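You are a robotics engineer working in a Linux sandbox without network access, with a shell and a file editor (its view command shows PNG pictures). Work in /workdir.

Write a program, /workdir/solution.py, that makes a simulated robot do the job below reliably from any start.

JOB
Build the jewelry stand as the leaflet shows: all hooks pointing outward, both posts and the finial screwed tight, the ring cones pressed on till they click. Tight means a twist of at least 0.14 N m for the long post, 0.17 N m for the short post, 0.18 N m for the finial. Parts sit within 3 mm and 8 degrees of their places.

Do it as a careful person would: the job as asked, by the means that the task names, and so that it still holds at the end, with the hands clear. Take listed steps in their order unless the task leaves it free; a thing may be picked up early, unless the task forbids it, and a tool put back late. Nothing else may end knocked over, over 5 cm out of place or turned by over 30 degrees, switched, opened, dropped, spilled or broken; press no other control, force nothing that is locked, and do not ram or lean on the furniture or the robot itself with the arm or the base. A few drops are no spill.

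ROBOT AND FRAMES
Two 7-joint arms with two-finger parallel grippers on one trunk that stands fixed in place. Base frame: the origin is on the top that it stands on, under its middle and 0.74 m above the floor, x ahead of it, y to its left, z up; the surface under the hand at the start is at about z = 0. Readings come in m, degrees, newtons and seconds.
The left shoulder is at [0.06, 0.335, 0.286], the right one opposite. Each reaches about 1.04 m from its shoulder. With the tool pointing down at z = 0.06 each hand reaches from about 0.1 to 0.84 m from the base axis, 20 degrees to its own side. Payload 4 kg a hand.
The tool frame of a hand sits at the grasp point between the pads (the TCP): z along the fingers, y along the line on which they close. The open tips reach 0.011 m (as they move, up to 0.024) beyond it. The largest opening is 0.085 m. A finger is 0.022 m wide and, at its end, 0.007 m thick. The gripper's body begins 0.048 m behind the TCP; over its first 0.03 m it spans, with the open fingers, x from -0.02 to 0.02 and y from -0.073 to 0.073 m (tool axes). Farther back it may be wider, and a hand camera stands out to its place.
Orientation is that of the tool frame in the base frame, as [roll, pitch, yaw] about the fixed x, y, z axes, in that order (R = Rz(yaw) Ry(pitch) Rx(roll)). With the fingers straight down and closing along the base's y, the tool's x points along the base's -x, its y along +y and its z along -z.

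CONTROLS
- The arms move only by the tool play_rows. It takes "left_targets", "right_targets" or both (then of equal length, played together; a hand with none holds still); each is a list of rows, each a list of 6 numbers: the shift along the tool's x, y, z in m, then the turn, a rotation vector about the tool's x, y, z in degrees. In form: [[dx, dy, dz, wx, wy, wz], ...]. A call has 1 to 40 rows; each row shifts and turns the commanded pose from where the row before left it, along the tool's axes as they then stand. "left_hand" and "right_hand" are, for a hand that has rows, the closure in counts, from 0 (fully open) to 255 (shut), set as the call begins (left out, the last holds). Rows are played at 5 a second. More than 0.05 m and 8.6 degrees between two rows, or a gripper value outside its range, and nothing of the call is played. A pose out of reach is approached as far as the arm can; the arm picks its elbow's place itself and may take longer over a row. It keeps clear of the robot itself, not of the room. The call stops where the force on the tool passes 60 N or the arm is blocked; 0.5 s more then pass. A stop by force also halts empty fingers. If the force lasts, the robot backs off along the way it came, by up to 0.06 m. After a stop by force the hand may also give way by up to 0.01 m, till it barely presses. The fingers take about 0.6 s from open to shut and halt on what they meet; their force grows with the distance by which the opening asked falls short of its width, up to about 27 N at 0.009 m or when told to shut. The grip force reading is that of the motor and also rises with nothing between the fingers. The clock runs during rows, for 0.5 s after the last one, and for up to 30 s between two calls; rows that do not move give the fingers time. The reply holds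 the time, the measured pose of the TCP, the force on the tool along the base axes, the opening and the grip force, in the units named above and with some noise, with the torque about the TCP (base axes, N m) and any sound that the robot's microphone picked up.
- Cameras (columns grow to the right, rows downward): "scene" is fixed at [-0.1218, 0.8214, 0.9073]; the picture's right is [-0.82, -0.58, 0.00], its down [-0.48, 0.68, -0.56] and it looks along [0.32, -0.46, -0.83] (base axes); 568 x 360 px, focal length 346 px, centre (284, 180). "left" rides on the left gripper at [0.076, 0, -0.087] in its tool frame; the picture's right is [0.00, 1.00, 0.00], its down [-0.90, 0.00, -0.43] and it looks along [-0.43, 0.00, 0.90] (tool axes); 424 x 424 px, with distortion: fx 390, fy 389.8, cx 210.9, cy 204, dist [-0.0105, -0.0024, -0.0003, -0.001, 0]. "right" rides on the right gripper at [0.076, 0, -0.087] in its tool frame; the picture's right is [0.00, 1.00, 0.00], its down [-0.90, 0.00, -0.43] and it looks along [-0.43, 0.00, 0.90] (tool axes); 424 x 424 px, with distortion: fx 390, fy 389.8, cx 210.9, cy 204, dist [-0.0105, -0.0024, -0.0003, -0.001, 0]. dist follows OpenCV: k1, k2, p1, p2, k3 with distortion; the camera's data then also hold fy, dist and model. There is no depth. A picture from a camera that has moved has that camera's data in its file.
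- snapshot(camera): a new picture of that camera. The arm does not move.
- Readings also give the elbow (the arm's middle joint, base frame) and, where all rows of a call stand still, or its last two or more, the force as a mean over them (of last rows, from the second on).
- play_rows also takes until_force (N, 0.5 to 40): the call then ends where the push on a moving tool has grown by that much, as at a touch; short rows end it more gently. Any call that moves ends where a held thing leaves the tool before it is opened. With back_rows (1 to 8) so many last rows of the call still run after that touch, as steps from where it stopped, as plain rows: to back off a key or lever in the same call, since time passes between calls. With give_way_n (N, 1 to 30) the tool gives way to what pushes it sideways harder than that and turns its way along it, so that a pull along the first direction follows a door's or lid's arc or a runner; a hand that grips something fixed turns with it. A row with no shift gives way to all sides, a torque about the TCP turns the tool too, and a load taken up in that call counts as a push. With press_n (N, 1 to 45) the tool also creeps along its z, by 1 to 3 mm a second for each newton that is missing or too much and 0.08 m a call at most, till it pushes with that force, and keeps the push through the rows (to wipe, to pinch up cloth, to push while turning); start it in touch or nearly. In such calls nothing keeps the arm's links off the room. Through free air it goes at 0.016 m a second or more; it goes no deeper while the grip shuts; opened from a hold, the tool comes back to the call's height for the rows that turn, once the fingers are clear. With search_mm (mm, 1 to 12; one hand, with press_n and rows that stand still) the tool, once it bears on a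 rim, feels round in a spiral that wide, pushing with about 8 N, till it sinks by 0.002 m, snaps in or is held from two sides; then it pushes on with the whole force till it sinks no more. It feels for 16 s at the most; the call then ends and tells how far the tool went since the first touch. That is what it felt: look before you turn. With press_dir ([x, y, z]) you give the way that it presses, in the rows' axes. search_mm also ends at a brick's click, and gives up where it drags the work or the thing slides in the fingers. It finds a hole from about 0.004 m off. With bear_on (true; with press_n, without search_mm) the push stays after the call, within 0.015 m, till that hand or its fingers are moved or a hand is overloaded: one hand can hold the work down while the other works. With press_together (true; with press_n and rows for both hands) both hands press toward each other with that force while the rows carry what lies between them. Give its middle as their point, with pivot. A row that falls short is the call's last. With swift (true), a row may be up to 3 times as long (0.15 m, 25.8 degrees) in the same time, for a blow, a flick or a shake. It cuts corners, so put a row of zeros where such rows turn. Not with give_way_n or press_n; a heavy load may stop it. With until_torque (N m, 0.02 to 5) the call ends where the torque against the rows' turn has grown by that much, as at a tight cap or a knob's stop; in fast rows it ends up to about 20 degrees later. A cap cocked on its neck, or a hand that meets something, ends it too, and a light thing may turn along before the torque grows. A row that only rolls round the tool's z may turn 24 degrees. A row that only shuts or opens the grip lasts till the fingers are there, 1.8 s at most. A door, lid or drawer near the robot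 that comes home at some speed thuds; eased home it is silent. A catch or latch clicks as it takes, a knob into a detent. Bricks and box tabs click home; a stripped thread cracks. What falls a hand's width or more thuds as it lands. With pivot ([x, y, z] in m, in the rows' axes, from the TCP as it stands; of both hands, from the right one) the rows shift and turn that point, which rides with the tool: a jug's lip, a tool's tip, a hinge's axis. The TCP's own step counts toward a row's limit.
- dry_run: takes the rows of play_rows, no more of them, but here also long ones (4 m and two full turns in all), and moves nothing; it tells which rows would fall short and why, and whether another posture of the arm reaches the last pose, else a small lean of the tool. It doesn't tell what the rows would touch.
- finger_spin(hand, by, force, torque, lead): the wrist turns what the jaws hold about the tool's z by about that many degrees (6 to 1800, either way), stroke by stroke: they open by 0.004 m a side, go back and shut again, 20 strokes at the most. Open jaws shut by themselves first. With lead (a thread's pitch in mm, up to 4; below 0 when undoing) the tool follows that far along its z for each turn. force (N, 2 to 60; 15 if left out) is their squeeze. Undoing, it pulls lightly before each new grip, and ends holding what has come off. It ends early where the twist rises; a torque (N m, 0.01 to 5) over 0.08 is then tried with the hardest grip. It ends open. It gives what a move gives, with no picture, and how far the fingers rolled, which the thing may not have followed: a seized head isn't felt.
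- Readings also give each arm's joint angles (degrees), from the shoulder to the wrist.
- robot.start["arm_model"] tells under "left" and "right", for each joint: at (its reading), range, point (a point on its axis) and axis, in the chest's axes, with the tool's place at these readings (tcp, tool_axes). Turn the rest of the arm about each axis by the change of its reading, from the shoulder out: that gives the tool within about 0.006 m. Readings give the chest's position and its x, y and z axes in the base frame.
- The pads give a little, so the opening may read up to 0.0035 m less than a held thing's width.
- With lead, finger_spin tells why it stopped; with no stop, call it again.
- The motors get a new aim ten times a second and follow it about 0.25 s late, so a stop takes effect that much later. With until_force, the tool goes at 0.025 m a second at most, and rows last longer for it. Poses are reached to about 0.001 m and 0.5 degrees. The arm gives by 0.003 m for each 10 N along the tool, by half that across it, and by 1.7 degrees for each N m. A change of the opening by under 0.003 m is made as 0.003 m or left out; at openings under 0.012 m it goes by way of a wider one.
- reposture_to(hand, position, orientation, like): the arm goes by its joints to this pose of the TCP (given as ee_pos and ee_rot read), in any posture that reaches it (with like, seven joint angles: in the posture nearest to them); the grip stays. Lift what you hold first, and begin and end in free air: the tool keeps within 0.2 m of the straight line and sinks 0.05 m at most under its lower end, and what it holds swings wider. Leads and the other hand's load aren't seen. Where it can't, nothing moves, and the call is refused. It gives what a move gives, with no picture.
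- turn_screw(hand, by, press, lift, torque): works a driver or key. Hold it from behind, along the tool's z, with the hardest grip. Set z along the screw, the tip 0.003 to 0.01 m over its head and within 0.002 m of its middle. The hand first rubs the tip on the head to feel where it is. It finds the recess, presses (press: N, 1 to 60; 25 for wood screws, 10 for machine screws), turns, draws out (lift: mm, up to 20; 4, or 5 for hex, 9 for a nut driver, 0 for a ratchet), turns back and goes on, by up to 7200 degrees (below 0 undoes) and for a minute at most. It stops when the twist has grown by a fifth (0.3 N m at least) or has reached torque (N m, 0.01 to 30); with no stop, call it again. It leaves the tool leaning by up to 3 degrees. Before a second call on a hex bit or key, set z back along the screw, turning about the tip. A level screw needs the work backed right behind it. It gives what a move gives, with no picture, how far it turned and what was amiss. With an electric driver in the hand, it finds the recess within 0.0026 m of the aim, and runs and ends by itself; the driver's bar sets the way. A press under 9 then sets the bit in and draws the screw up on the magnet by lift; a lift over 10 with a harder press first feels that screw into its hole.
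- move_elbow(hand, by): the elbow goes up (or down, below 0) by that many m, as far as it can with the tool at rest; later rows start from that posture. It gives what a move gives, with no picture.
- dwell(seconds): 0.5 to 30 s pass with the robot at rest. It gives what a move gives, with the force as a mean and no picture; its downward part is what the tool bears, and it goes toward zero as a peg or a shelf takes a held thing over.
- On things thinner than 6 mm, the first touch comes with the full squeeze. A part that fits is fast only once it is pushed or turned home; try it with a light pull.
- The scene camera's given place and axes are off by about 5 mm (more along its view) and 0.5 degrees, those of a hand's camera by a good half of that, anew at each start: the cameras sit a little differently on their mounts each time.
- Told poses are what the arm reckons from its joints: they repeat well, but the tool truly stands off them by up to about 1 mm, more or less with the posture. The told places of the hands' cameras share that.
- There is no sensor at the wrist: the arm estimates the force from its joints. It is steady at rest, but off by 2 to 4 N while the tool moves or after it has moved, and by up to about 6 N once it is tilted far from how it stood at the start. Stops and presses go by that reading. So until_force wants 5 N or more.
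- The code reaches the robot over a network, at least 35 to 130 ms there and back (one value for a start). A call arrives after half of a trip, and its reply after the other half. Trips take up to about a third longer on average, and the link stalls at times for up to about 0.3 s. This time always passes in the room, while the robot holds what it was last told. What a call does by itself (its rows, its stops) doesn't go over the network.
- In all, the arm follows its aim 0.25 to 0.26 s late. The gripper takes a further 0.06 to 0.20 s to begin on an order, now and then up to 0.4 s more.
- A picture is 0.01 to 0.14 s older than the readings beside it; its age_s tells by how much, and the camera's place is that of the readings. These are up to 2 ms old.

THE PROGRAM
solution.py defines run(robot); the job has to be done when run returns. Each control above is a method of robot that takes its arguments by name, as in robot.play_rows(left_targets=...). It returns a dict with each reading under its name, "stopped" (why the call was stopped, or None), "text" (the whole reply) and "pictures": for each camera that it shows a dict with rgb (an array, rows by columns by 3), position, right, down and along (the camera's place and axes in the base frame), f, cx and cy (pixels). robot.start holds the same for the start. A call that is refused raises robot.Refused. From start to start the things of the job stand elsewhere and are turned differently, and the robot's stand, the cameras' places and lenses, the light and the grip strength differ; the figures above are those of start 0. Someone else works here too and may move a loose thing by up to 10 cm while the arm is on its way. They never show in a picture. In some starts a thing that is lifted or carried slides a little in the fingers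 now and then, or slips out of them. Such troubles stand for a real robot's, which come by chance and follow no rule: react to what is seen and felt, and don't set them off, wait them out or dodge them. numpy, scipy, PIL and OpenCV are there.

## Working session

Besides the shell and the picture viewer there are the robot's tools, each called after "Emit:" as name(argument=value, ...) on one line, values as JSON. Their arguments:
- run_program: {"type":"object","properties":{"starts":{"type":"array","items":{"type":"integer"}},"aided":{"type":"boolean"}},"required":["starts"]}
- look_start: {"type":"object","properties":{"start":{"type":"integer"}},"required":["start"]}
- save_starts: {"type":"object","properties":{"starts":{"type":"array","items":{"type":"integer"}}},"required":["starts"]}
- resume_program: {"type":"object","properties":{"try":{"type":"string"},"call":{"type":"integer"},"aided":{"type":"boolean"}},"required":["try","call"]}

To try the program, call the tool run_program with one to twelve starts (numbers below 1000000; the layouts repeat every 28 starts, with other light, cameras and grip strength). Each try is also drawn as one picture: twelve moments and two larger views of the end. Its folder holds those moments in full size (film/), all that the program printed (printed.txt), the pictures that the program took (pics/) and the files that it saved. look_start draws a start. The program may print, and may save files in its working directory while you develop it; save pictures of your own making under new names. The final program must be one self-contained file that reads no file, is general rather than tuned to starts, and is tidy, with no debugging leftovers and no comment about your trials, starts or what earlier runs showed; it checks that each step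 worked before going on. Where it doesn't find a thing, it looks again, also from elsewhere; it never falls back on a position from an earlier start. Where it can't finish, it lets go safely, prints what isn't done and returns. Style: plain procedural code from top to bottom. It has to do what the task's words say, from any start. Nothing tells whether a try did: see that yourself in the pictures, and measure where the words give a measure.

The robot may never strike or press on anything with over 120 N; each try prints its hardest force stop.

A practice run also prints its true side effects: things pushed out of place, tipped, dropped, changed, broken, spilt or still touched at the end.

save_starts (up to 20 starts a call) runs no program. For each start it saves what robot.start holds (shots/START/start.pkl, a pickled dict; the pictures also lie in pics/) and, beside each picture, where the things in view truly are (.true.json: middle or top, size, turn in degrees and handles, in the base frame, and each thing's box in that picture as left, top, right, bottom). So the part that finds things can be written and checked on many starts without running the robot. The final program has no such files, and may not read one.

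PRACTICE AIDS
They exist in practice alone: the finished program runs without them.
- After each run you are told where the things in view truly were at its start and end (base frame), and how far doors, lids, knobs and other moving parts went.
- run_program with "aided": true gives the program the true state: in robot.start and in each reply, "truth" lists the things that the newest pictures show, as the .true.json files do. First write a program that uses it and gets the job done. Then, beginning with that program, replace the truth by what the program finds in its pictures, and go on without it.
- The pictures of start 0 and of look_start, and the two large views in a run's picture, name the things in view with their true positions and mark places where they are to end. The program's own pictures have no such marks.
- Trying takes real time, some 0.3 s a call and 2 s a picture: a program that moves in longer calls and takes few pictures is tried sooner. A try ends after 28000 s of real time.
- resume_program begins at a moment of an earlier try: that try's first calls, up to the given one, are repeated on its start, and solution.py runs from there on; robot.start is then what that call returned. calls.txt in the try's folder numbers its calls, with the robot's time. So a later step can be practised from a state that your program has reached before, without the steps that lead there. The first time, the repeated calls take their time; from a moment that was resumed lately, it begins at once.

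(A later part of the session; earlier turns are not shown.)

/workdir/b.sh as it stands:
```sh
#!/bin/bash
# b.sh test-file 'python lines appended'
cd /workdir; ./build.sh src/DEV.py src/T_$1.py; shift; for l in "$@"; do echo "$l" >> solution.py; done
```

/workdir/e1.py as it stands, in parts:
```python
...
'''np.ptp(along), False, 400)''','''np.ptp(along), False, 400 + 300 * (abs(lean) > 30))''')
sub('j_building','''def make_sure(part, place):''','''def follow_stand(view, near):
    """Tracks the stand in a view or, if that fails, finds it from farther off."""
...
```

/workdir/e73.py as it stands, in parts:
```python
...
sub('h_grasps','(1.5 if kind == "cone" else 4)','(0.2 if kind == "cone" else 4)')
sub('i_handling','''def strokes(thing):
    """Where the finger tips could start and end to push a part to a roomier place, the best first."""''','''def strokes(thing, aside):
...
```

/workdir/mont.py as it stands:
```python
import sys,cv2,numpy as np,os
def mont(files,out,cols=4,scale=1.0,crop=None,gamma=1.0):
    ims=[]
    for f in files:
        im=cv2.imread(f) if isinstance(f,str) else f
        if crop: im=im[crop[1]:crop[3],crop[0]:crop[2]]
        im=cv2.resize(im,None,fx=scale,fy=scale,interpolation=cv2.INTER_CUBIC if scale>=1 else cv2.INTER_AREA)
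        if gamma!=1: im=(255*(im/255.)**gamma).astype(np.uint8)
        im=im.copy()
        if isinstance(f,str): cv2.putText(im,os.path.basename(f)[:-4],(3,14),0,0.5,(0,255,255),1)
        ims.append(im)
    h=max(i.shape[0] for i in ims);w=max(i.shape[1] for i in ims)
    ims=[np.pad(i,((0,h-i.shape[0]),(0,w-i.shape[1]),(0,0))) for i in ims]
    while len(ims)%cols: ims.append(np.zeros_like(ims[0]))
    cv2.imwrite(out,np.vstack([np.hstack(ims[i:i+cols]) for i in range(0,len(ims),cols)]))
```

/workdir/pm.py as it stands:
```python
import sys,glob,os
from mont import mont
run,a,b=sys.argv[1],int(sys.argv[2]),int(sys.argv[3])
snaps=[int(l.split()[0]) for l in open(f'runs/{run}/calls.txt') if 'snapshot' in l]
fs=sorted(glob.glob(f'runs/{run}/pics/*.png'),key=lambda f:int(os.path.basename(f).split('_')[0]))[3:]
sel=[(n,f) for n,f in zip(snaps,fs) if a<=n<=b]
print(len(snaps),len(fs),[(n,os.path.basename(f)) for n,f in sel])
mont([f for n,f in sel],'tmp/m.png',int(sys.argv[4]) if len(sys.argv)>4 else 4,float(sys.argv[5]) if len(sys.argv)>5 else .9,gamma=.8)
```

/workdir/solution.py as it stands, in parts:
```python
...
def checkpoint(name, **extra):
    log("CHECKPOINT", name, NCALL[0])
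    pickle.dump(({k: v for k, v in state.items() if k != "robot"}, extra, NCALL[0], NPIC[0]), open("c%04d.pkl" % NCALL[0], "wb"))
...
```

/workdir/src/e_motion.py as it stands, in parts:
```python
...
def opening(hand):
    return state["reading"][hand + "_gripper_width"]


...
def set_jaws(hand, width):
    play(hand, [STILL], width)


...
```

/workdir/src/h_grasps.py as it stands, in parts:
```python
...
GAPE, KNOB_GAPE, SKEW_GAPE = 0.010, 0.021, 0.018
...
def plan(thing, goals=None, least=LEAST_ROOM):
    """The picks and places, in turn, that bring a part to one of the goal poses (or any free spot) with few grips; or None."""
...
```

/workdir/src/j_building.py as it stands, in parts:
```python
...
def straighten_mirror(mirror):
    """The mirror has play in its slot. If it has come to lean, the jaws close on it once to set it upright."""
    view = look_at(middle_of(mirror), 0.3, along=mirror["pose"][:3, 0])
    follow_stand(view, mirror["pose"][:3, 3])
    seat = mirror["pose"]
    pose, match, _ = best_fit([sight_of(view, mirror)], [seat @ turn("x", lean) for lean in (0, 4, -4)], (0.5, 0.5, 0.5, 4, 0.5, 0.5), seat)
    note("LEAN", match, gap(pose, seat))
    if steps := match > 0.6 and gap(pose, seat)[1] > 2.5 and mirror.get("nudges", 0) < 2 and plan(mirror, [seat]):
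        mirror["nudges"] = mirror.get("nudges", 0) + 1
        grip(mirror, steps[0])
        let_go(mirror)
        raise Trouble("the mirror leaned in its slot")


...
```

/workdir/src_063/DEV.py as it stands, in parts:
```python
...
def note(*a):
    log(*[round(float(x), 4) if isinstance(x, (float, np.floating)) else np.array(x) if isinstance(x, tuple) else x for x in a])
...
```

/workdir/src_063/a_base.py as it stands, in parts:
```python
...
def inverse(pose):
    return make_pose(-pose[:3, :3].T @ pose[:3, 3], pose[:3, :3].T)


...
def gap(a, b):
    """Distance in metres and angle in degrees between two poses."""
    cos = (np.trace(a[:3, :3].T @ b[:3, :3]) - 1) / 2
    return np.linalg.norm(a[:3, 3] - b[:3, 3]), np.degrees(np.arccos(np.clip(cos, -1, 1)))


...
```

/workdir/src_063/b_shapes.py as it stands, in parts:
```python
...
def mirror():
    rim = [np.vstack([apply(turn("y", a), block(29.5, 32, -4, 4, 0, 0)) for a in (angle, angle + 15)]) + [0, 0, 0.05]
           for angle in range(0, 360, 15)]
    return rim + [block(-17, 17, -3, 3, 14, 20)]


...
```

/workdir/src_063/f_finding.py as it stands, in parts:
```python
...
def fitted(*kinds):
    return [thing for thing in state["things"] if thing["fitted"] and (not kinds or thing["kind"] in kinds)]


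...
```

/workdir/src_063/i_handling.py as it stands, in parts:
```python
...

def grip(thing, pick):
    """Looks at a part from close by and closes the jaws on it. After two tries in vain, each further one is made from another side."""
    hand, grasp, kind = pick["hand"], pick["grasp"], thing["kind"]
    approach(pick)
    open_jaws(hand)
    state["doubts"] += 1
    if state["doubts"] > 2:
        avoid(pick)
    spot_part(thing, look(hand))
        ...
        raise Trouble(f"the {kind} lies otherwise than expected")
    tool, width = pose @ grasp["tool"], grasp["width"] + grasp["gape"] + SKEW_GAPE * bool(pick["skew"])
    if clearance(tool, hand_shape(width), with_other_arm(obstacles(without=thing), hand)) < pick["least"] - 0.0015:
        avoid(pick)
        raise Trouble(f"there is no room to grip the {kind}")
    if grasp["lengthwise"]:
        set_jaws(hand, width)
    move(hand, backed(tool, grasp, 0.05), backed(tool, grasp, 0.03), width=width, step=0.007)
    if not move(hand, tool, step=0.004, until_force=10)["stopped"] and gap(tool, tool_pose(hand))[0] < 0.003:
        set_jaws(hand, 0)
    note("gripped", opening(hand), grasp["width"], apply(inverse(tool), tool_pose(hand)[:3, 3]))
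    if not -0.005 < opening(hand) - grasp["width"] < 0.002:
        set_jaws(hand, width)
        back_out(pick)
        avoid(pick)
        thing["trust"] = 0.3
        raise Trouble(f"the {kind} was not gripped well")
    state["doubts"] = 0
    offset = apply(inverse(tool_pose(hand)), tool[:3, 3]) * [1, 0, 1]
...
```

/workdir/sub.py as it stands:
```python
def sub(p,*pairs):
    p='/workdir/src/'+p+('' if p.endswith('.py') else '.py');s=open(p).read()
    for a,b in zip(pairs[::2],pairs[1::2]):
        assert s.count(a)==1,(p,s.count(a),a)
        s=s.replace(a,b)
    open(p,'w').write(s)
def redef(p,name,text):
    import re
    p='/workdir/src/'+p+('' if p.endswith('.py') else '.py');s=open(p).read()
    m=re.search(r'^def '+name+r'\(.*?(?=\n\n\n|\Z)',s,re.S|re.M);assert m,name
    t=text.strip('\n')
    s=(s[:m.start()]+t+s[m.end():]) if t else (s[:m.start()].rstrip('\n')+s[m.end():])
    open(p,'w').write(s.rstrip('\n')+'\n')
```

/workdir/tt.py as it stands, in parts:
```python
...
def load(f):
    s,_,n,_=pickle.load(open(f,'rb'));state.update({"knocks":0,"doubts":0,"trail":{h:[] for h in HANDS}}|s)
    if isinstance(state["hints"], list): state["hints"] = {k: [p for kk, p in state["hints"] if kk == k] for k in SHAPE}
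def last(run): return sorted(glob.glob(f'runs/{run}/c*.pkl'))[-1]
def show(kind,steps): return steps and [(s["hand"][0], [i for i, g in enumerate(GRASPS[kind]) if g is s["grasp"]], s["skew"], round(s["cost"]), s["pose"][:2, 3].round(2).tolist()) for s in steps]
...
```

View /workdir/tmp/m.png

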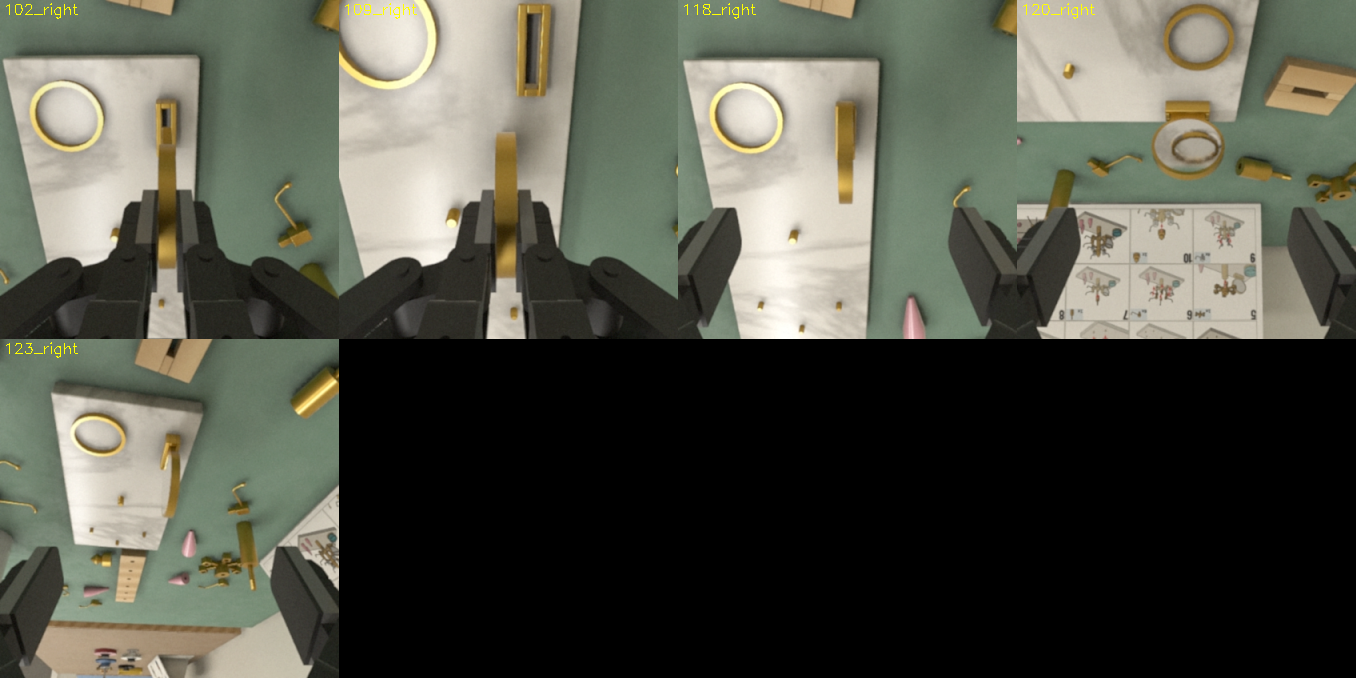

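```bash
cd /workdir && python - <<'E'
from sub import *
sub('j_building','match > 0.6 and gap(pose, seat)[1] > 2.5','match > 0.5 and gap(pose, seat)[1] > 2.5')
E
cat > t79.py <<'E'
exec(open('tt.py').read())
for run in sorted(glob.glob('runs/060_*')):
    load(last(run[5:])); 
    if not fitted('finial'): continue
    m=fitted('mirror')[0]; s=plan(m,[m['pose']]); print(run[-4:],show('mirror',s and s[:1]),end='; ')
E
python t79.py; echo; python pm.py 063_start2802 130 185 5 .7
./b.sh a 'RESUME="/workdir/runs/064_start2810/c0075.pkl"' '_rs=restore' 'def restore(robot,path):
    _rs(robot,path); state["reading"]=robot.start; state["parked"]={"right"}; state["rest"]["right"]=joints_of("right"); NCALL[0]=97
    loose("dish")[0].update(pose=open_seats("dish")[0],fitted=True)' '_unf=unfinished' 'def unfinished(): return [k for k in _unf() if k in ("mirror",)]' 'def inspect_stand(): straighten_mirror(fitted("mirror")[0])'
```

```text
2151 [('l', [6], 0, 7, [0.21, -0.04])]; 2213 [('l', [9], 0, 21, [0.33, 0.35])]; 2214 [('r', [9], 0, 18, [0.33, -0.05])]; 2220 [('r', [9], 0, 15, [0.34, -0.15])]; 2224 [('l', [5], 0, 18, [0.33, 0.45])]; 2229 [('l', [9], 0, 16, [0.34, 0.45])]; 2233 [('l', [2], 0, 14, [0.17, -0.17])]; 2236 [('l', [4], 0, 28, [0.34, -0.25])]; 2237 [('r', [9], 0, 10, [0.33, 0.05])]; 3014 [('r', [9], 0, 15, [0.35, -0.14])]; 4023 [('r', [5], 0, 27, [0.28, 0.2])]; 
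222 222 [(132, '164_right.png'), (140, '173_right.png'), (147, '181_right.png'), (149, '183_right.png'), (151, '185_right.png'), (153, '187_right.png'), (155, '190_right.png'), (157, '192_right.png'), (159, '194_right.png'), (162, '197_right.png'), (172, '209_right.png'), (180, '218_right.png'), (182, '220_right.png'), (184, '222_right.png')]
2360 solution.py
```

View /workdir/tmp/m.png

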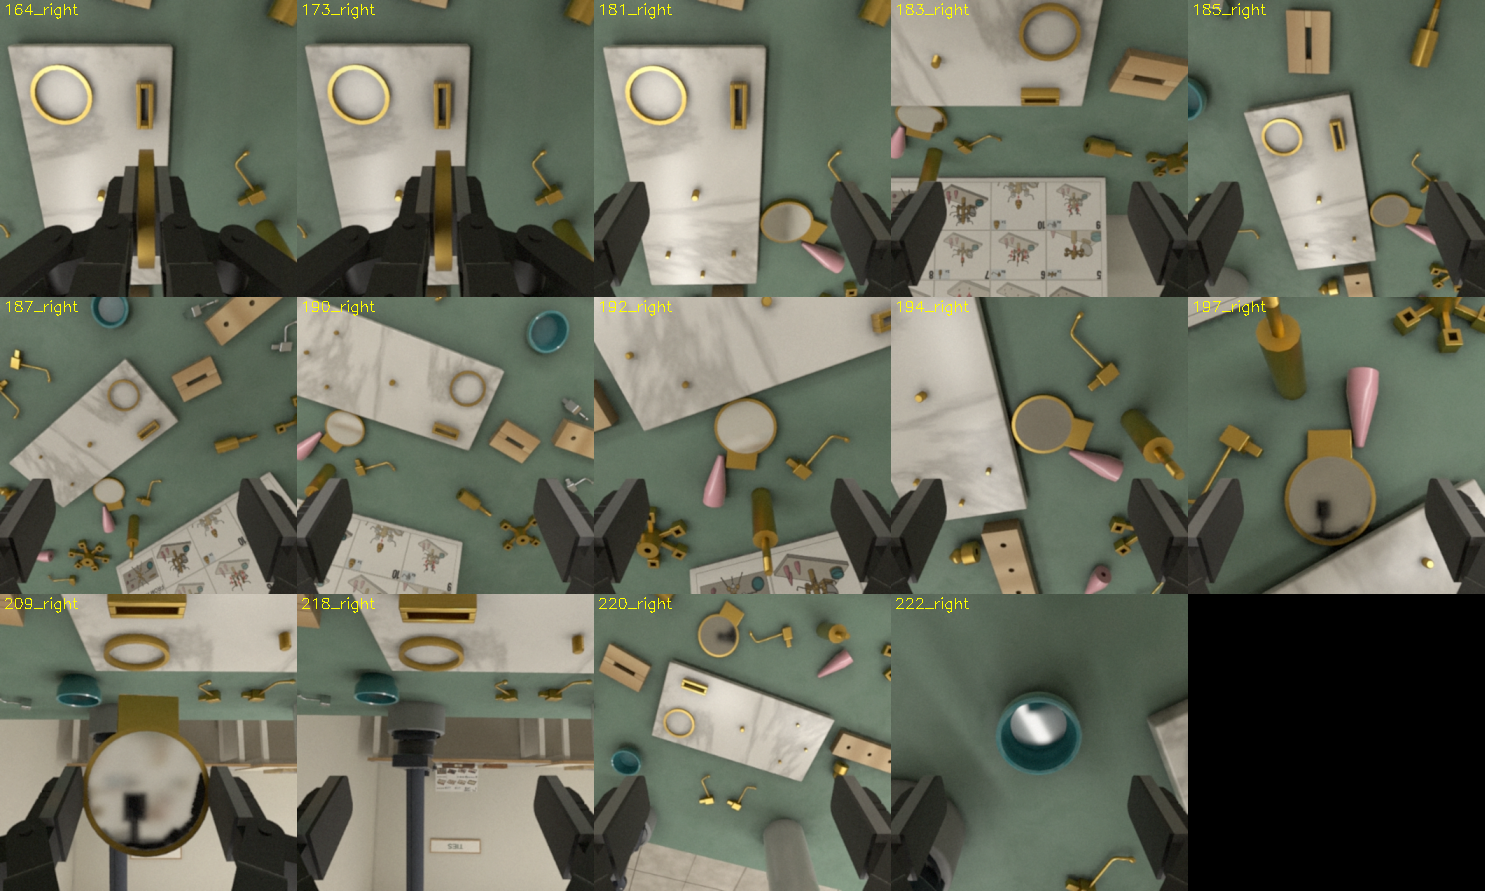

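Emit:
resume_program(try="063_start2810", call=97, aided=true)

```text
start 2810: the program ran to its end; ended at 263 s after 13 calls; force stops 0; side effects: none; picture: runs/070_start2810/film.png
truly, at the start (base frame, m): marble slab middle [0.24, 0.0, 0.016], turned -90.0 degrees; earring dish middle [0.536, 0.275, 0.013], turned -109.0 degrees; two-sided mirror middle [0.216, 0.224, 0.041], turned -81.0 degrees; six-way hub middle [0.416, -0.305, 0.013], turned -85.0 degrees; long hook middle [0.454, 0.114, 0.007], turned 75.0 degrees; long hook middle [0.304, -0.335, 0.007], turned -84.0 degrees; long hook middle [0.116, -0.109, 0.007], turned -8.0 degrees; long hook middle [0.193, -0.241, 0.007], turned 113.0 degrees; long hook middle [0.24, -0.502, 0.007], turned -105.0 degrees; long hook middle [0.182, -0.391, 0.007], turned 121.0 degrees; four-way hub middle [0.415, 0.215, 0.013], turned -90.0 degrees; short hook middle [-0.007, 0.237, 0.007], turned -45.0 degrees; short hook middle [0.358, 0.133, 0.007], turned -67.0 degrees; short hook middle [0.123, 0.169, 0.007], turned -160.0 degrees; short hook middle [0.21, 0.535, 0.007], turned -17.0 degrees; ring cone middle [0.4, -0.015, 0.008], turned -47.0 degrees
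truly, at the end (base frame, m): marble slab middle [0.24, 0.0, 0.016], turned -90.0 degrees; earring dish middle [0.212, 0.108, 0.031], turned -139.0 degrees; two-sided mirror middle [0.288, 0.1, 0.059], turned -90.0 degrees; six-way hub middle [0.416, -0.305, 0.013], turned -85.0 degrees; long hook middle [0.454, 0.114, 0.007], turned 75.0 degrees; long hook middle [0.304, -0.335, 0.007], turned -84.0 degrees; long hook middle [0.116, -0.109, 0.007], turned -8.0 degrees; long hook middle [0.193, -0.241, 0.007], turned 113.0 degrees; long hook middle [0.24, -0.502, 0.007], turned -105.0 degrees; long hook middle [0.182, -0.391, 0.007], turned 121.0 degrees; four-way hub middle [0.415, 0.215, 0.013], turned -90.0 degrees; short hook middle [-0.007, 0.237, 0.007], turned -45.0 degrees; short hook middle [0.358, 0.133, 0.007], turned -67.0 degrees; short hook middle [0.123, 0.169, 0.007], turned -160.0 degrees; short hook middle [0.21, 0.535, 0.007], turned -17.0 degrees; ring cone middle [0.4, -0.015, 0.008], turned -47.0 degrees
[] 263 22 129 MB
```

```bash
cd /workdir && cut -c1-150 runs/070_start2810/log.txt | grep -v "REFUSED\|repost" | head -40
```

```text
  232.6 CHECKPOINT finial 97
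  236.7   #100 picture 26 left
  236.7 stand 0.6593 [ 0.0001  0.     -0.0002] 0.0035
  236.7 LEAN 0.6833 [0.0003 3.4094]
  240.2   #102 picture 27 left
  240.2 stand 0.2448 [ 0.0037  0.0013 -0.0001] -2.6314
  240.2 TROUBLE the stand does not look as expected
  240.2 CHECKPOINT finial 102
  246.1   #104 picture 28 left
  246.1 stand 0.7665 [-0.0002 -0.0016 -0.0002] -0.0218
  246.1 LEAN 0.96 [0.0002 3.4175]
  251.9   #106 picture 29 left
  251.9 stand 0.3089 [ 0.0041  0.0023 -0.0001] -2.5515
  251.9 TROUBLE the stand does not look as expected
  251.9 CHECKPOINT finial 106
  256.1   #108 picture 30 left
  256.1 stand 0.6241 [-0.0003  0.0023 -0.0002] 0.1049
  256.1 LEAN 0.7588 [0.0004 3.0082]
  256.1 HUBS []
  256.1 CHECKPOINT leave 108
  263.1 CHECKPOINT end 110
```

```bash
cd /workdir && python - <<'E'
from sub import *
sub('j_building','''        mirror["nudges"] = mirror.get("nudges", 0) + 1
        grip(mirror, steps[0])
''','''        upright, grasp = inverse(pose) @ seat, steps[0]["grasp"]
        mirror.update(pose=pose, nudges=mirror.get("nudges", 0) + 1)
        try:
            grip(mirror, steps[0] | {"grasp": grasp | {"tool": upright @ grasp["tool"], "gape": 2 * GAPE}})
        finally:
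            mirror["pose"] = mirror["pose"] @ upright
''')
E
./b.sh a 'RESUME="/workdir/runs/064_start2810/c0075.pkl"' '_rs=restore' 'def restore(robot,path):
    _rs(robot,path); state["reading"]=robot.start; state["parked"]={"right"}; state["rest"]["right"]=joints_of("right"); NCALL[0]=97
    loose("dish")[0].update(pose=open_seats("dish")[0],fitted=True)' '_unf=unfinished' 'def unfinished(): return [k for k in _unf() if k in ("mirror",)]' 'def inspect_stand(): straighten_mirror(fitted("mirror")[0])'; grep -n "gripped\|force stop\|passes\|stopped" runs/064_start2802/log.txt | cut -c1-220 | head
```

```text
2364 solution.py
56:  139.5 gripped 0.014 0.014 [ 0.0001 -0.0003 -0.0005]
75:  168.7   #65 play_r r {'hand': 255} [0.1552, -0.3379, 0.0263] F [-0.8, -2.6, 3.5] w 0.0124  ['stops so far: 1, the hardest at 66 N', 'stopped in row 1 (right hand): the force on the tool passed its limit at 66 N (the
76:  168.7 gripped 0.0124 0.0593 [-0.0004 -0.0015 -0.0077]
79:  171.7 TROUBLE the cone was not gripped well
95:  202.4 gripped 0.0081 0.008 [ 0.0001 -0.0002 -0.0006]
105:  213.8   #82 play_r l {'uforce': 7} [0.3318, -0.0479, 0.0962] F [-0.3, -0.6, 0.6] w 0.0081  ['stops so far: 1, the hardest at 66 N', 'stopped in row 14 (left hand): FORCE; ']
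```

Emit:
resume_program(try="063_start2810", call=97, aided=true)

```text
start 2810: the program ran to its end; ended at 259 s after 14 calls; force stops 0; side effects: none; picture: runs/071_start2810/film.png
truly, at the start (base frame, m): marble slab middle [0.24, 0.0, 0.016], turned -90.0 degrees; earring dish middle [0.536, 0.275, 0.013], turned -109.0 degrees; two-sided mirror middle [0.216, 0.224, 0.041], turned -81.0 degrees; six-way hub middle [0.416, -0.305, 0.013], turned -85.0 degrees; long hook middle [0.454, 0.114, 0.007], turned 75.0 degrees; long hook middle [0.304, -0.335, 0.007], turned -84.0 degrees; long hook middle [0.116, -0.109, 0.007], turned -8.0 degrees; long hook middle [0.193, -0.241, 0.007], turned 113.0 degrees; long hook middle [0.24, -0.502, 0.007], turned -105.0 degrees; long hook middle [0.182, -0.391, 0.007], turned 121.0 degrees; four-way hub middle [0.415, 0.215, 0.013], turned -90.0 degrees; short hook middle [-0.007, 0.237, 0.007], turned -45.0 degrees; short hook middle [0.358, 0.133, 0.007], turned -67.0 degrees; short hook middle [0.123, 0.169, 0.007], turned -160.0 degrees; short hook middle [0.21, 0.535, 0.007], turned -17.0 degrees; ring cone middle [0.4, -0.015, 0.008], turned -47.0 degrees
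truly, at the end (base frame, m): marble slab middle [0.24, 0.0, 0.016], turned -90.0 degrees; earring dish middle [0.212, 0.108, 0.031], turned -139.0 degrees; two-sided mirror middle [0.286, 0.1, 0.059], turned -90.0 degrees; six-way hub middle [0.416, -0.305, 0.013], turned -85.0 degrees; long hook middle [0.454, 0.114, 0.007], turned 75.0 degrees; long hook middle [0.304, -0.335, 0.007], turned -84.0 degrees; long hook middle [0.116, -0.109, 0.007], turned -8.0 degrees; long hook middle [0.193, -0.241, 0.007], turned 113.0 degrees; long hook middle [0.24, -0.502, 0.007], turned -105.0 degrees; long hook middle [0.182, -0.391, 0.007], turned 121.0 degrees; four-way hub middle [0.415, 0.215, 0.013], turned -90.0 degrees; short hook middle [-0.007, 0.237, 0.007], turned -45.0 degrees; short hook middle [0.358, 0.133, 0.007], turned -67.0 degrees; short hook middle [0.123, 0.169, 0.007], turned -160.0 degrees; short hook middle [0.21, 0.535, 0.007], turned -17.0 degrees; ring cone middle [0.4, -0.015, 0.008], turned -47.0 degrees
[] 259 21 129 MB
```

```bash
cd /workdir && cut -c1-150 runs/071_start2810/log.txt | grep -v "REFUSED\|repost" | head -30
```

```text
  232.6 CHECKPOINT finial 97
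  236.7   #100 picture 26 left
  236.7 stand 0.6646 [ 0.0002 -0.0001 -0.0003] 0.0027
  236.7 LEAN 0.6667 [0.0002 3.4463]
  240.3   #102 picture 27 left
  240.3 stand 0.7357 [ 0.      0.0013 -0.0002] 0.0648
  242.1   #103 play_r l {'hand': 171} [0.2857, 0.1008, 0.1256] F [-0.5, -0.2, -0.1] w 0.0275  
  244.4   #104 play_r l {'uforce': 10} [0.2859, 0.1004, 0.0961] F [-0.6, 0.2, 1.7] w 0.0275  
  245.6   #105 play_r l {'hand': 255} [0.2859, 0.1004, 0.0963] F [-0.8, 0.2, 2.3] w 0.008  
  245.6 gripped 0.008 0.008 [ 0.0005  0.     -0.0006]
  246.6   #106 play_r l {'hand': 171} [0.2859, 0.1004, 0.0962] F [-0.7, 0.1, 1.8] w 0.0282  
  248.4   #107 play_r l  [0.2861, 0.1007, 0.156] F [-1.3, 1.0, 0.3] w 0.0282  
  248.4 TROUBLE the mirror leaned in its slot
  248.4 CHECKPOINT finial 107
  255.4   #109 play_r l {'hand': 0} [0.3101, 0.2287, 0.2128] F [-0.1, 0.9, 0.0] w 0.0851  
  255.4   #110 picture 28 left
  255.4 stand 0.8938 [-0.0007 -0.0031 -0.0002] -0.0542
  255.4 LEAN 0.9375 [0.0003 0.2543]
  255.4 HUBS []
  255.4 CHECKPOINT leave 110
  259.1 CHECKPOINT end 111
```

```bash
cd /workdir && python - <<'E'
from sub import *
sub('i_handling','''def grip(thing, pick):''','''def close_on(hand, width):
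    """Shuts the jaws on a part. The tips advance as they close, so they stop short if a wide part gets away."""
    if width > 0.04:
        set_jaws(hand, width - 0.008)
    if opening(hand) > width - 0.005:
        set_jaws(hand, 0)


def grip(thing, pick):''','''[0] < 0.003:
        set_jaws(hand, 0)
    note("gripped"''','''[0] < 0.003:
        close_on(hand, grasp["width"])
    note("gripped"''')
E
./b.sh a 'RESUME="/workdir/runs/064_start2802/c0077.pkl"' '_rs=restore' 'def restore(robot,path):
    _rs(robot,path); state["reading"]=robot.start; m=state["held"]; state["held"]=None; m["pose"]=open_seats("mirror")[0]; forget(m); state["parked"]={"left"}; state["rest"]["left"]=joints_of("left"); NCALL[0]=147' '_unf=unfinished' 'def unfinished(): return [k for k in _unf() if k in ("mirror",)]' 'def inspect_stand(): straighten_mirror(fitted("mirror")[0])' 'def cramped_part(): return None'
```

```text
2372 solution.py
```

Emit:
resume_program(try="063_start2802", call=147, aided=true)

```text
start 2802: the program ran to its end; ended at 619 s after 39 calls; force stops 0; side effects: none; picture: runs/072_start2802/film.png
truly, at the start (base frame, m): marble slab middle [0.285, -0.148, 0.016], turned -90.0 degrees; earring dish middle [0.146, 0.033, 0.013], turned -146.0 degrees; two-sided mirror middle [0.318, 0.07, 0.041], turned -101.0 degrees; six-way hub middle [0.495, -0.368, 0.013], turned -84.0 degrees; long hook middle [0.442, -0.141, 0.007], turned 123.0 degrees; long hook middle [0.172, -0.574, 0.007], turned -71.0 degrees; long hook middle [0.512, -0.481, 0.007], turned -128.0 degrees; long hook middle [0.161, -0.376, 0.007], turned -158.0 degrees; four-way hub middle [0.5, 0.172, 0.013], turned 76.0 degrees; short hook middle [0.155, 0.308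, 0.007], turned 79.0 degrees; ring cone middle [0.406, -0.273, 0.008], turned 98.0 degrees; ring cone middle [0.149, -0.344, 0.008], turned -69.0 degrees; ring cone middle [0.246, -0.554, 0.008], turned -38.0 degrees; long post middle [0.482, -0.217, 0.054], turned -85.0 degrees; short post middle [0.458, 0.057, 0.013], turned 69.0 degrees; finial middle [0.258, -0.361, 0.014], turned -174.0 degrees
truly, at the end (base frame, m): marble slab middle [0.285, -0.149, 0.016], turned -90.0 degrees; earring dish middle [0.146, 0.033, 0.013], turned -146.0 degrees; two-sided mirror middle [0.331, -0.049, 0.059], turned 90.0 degrees; six-way hub middle [0.495, -0.368, 0.013], turned -84.0 degrees; long hook middle [0.442, -0.141, 0.007], turned 123.0 degrees; long hook middle [0.136, -0.2, 0.007], turned -9.0 degrees; long hook middle [0.172, -0.574, 0.007], turned -71.0 degrees; long hook middle [0.512, -0.481, 0.007], turned -128.0 degrees; long hook middle [0.229, -0.684, 0.007], turned -120.0 degrees; four-way hub middle [0.5, 0.172, 0.013], turned 76.0 degrees; short hook middle [0.351, 0.216, 0.007], turned 142.0 degrees; short hook middle [0.155, 0.308, 0.007], turned 79.0 degrees; ring cone middle [0.437, -0.255, 0.008], turned -119.0 degrees; ring cone middle [0.42, -0.456, 0.008], turned 176.0 degrees; ring cone middle [0.246, -0.554, 0.008], turned -38.0 degrees; long post middle [0.482, -0.217, 0.054], turned -85.0 degrees
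[] 619 113 148 MB
```

```bash
cd /workdir && cut -c1-150 runs/072_start2802/log.txt | grep -v "REFUSED\|repost\|play_r\|CHECK" | uniq -f1 | head -70
```

```text
  521.5   #149 picture 26 right
  526.9   #151 picture 27 right
  526.9 TROUBLE there was no way to fit a mirror
  526.9 SQUEEZE mirror 495.2191
  537.7   #154 picture 28 right
  537.7 spot mirror 0.6 1.0 [ 0.4354 -0.2247  0.0048]
  546.8   #156 picture 29 right
  549.2   #158 picture 30 right
  549.2 EXAMINED mirror 0.5746 [-0.6942  0.4245  0.7157 -0.2391  0.0766  0.0004]
  549.2 TROUBLE the mirror does not look as expected
  557.9   #160 picture 31 right
  557.9 PLAN mirror [('r', [12], 0, 223, [0.44, -0.22]), ('r', [12], 0, 31, [0.33, -0.05])]
  570.9   #163 picture 32 right
  570.9 spot mirror 0.6456 1.0 [ 0.4354 -0.2248  0.0051]
  579.6 gripped 0.064 0.0637 [-0.     -0.0002  0.0003]
  592.9   #173 picture 33 right
  592.9 stand 0.9342 [ 0.0004 -0.0013 -0.0002] -0.3919
  592.9 grip mirror 0.4205 [-0.0004 -0.0001  0.0002] 0.0851
  592.9 DOUBTFUL
  601.3 at [ 0.0001  0.0003 -0.0002]
  605.6   #180 picture 34 right
  605.6 stand 0.5837 [-0.0002  0.     -0.0002] 0.1437
  607.4   #182 picture 35 right
  607.4 stand 0.7931 [-0.0008  0.0002 -0.0004] -0.1318
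  607.4 sits mirror 0.7379 stuck 0.7463 [-0.0001 -0.     -0.0007] 0.3494
  611.5   #184 picture 36 right
  611.5 stand 0.8014 [-0.0001 -0.0007 -0.0003] 0.1222
  611.5 LEAN 0.6598 [0.0003 0.3035]
  611.5 HUBS []
```

```bash
cd /workdir && python final.py && cp solution.py tmp/final_073.py && rm -rf src_073 && cp -r src src_073 && grep -n "def settle_mirror" -A19 solution.py && grep -n "def straighten_mirror" -A17 solution.py && grep -c "note(\|checkpoint(" solution.py; df -h /workdir | tail -1
```

```text
unused local settle_mirror {'match'}
undefined set() 2267 lines; longest 159
1892:def settle_mirror(seat):
1893-    """Stands the held mirror on the slab between loose jaws and grips it anew, so that it is upright in the hand."""
1894-    held = state["held"]
1895-    hand, pose = held["hand"], shift(*state["slab"]["pose"][:3, :3] @ [0.06, -0.012, 0]) @ seat
1896-    tool = pose @ held["grasp"]["tool"]
1897-    if held["width"] > 0.01 or clearance(tool, OPEN_HAND, obstacles()) < 0.005:
1898-        return
1899-    move(hand, raised(tool, HOVER), step=0.012)
1900-    move(hand, raised(tool, -0.01), step=0.0015, until_force=5)
1901-    set_jaws(hand, 0.014)
1902-    move(hand, tool, step=0.003)
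1903-    set_jaws(hand, 0)
1904-    view = look(hand)
1905-    guesses = [pose @ shift(x=offset / 1000) for offset in range(-24, 25, 3)]
1906-    pose, match, _ = best_fit([(view, "sharp", SHAPE["mirror"], view["free"])], guesses, (3, 0.3, 0.1, 0.2, 0.05, 0.2), pose)
1907-    held.update(grip=inverse(view["tool"]) @ pose, width=opening(hand))
1908-    move(hand, raised(tool, 0.04), raised(seat @ inverse(held["grip"]), 0.04), step=0.012)
1909-
1910-
1911-def fit_part(place):
1981:def straighten_mirror(mirror):
1982-    """The mirror has play in its slot. If it has come to lean, the jaws close on it once to set it upright."""
1983-    view = look_at(middle_of(mirror), 0.3, along=mirror["pose"][:3, 0])
1984-    follow_stand(view, mirror["pose"][:3, 3])
1985-    seat = mirror["pose"]
1986-    pose, match, _ = best_fit([sight_of(view, mirror)], [seat @ turn("x", lean) for lean in (0, 4, -4)], (0.5, 0.5, 0.5, 4, 0.5, 0.5), seat)
1987-    if steps := match > 0.5 and gap(pose, seat)[1] > 2.5 and mirror.get("nudges", 0) < 2 and plan(mirror, [seat]):
1988-        upright, grasp = inverse(pose) @ seat, steps[0]["grasp"]
1989-        mirror.update(pose=pose, nudges=mirror.get("nudges", 0) + 1)
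1990-        try:
1991-            grip(mirror, steps[0] | {"grasp": grasp | {"tool": upright @ grasp["tool"], "gape": 2 * GAPE}})
1992-        finally:
1993-            mirror["pose"] = mirror["pose"] @ upright
1994-        let_go(mirror)
1995-        raise Trouble("the mirror leaned in its slot")
1996-
1997-
1998-def align_hub(hub):
0
/dev/vda        252G   27G   55G  33% /
```

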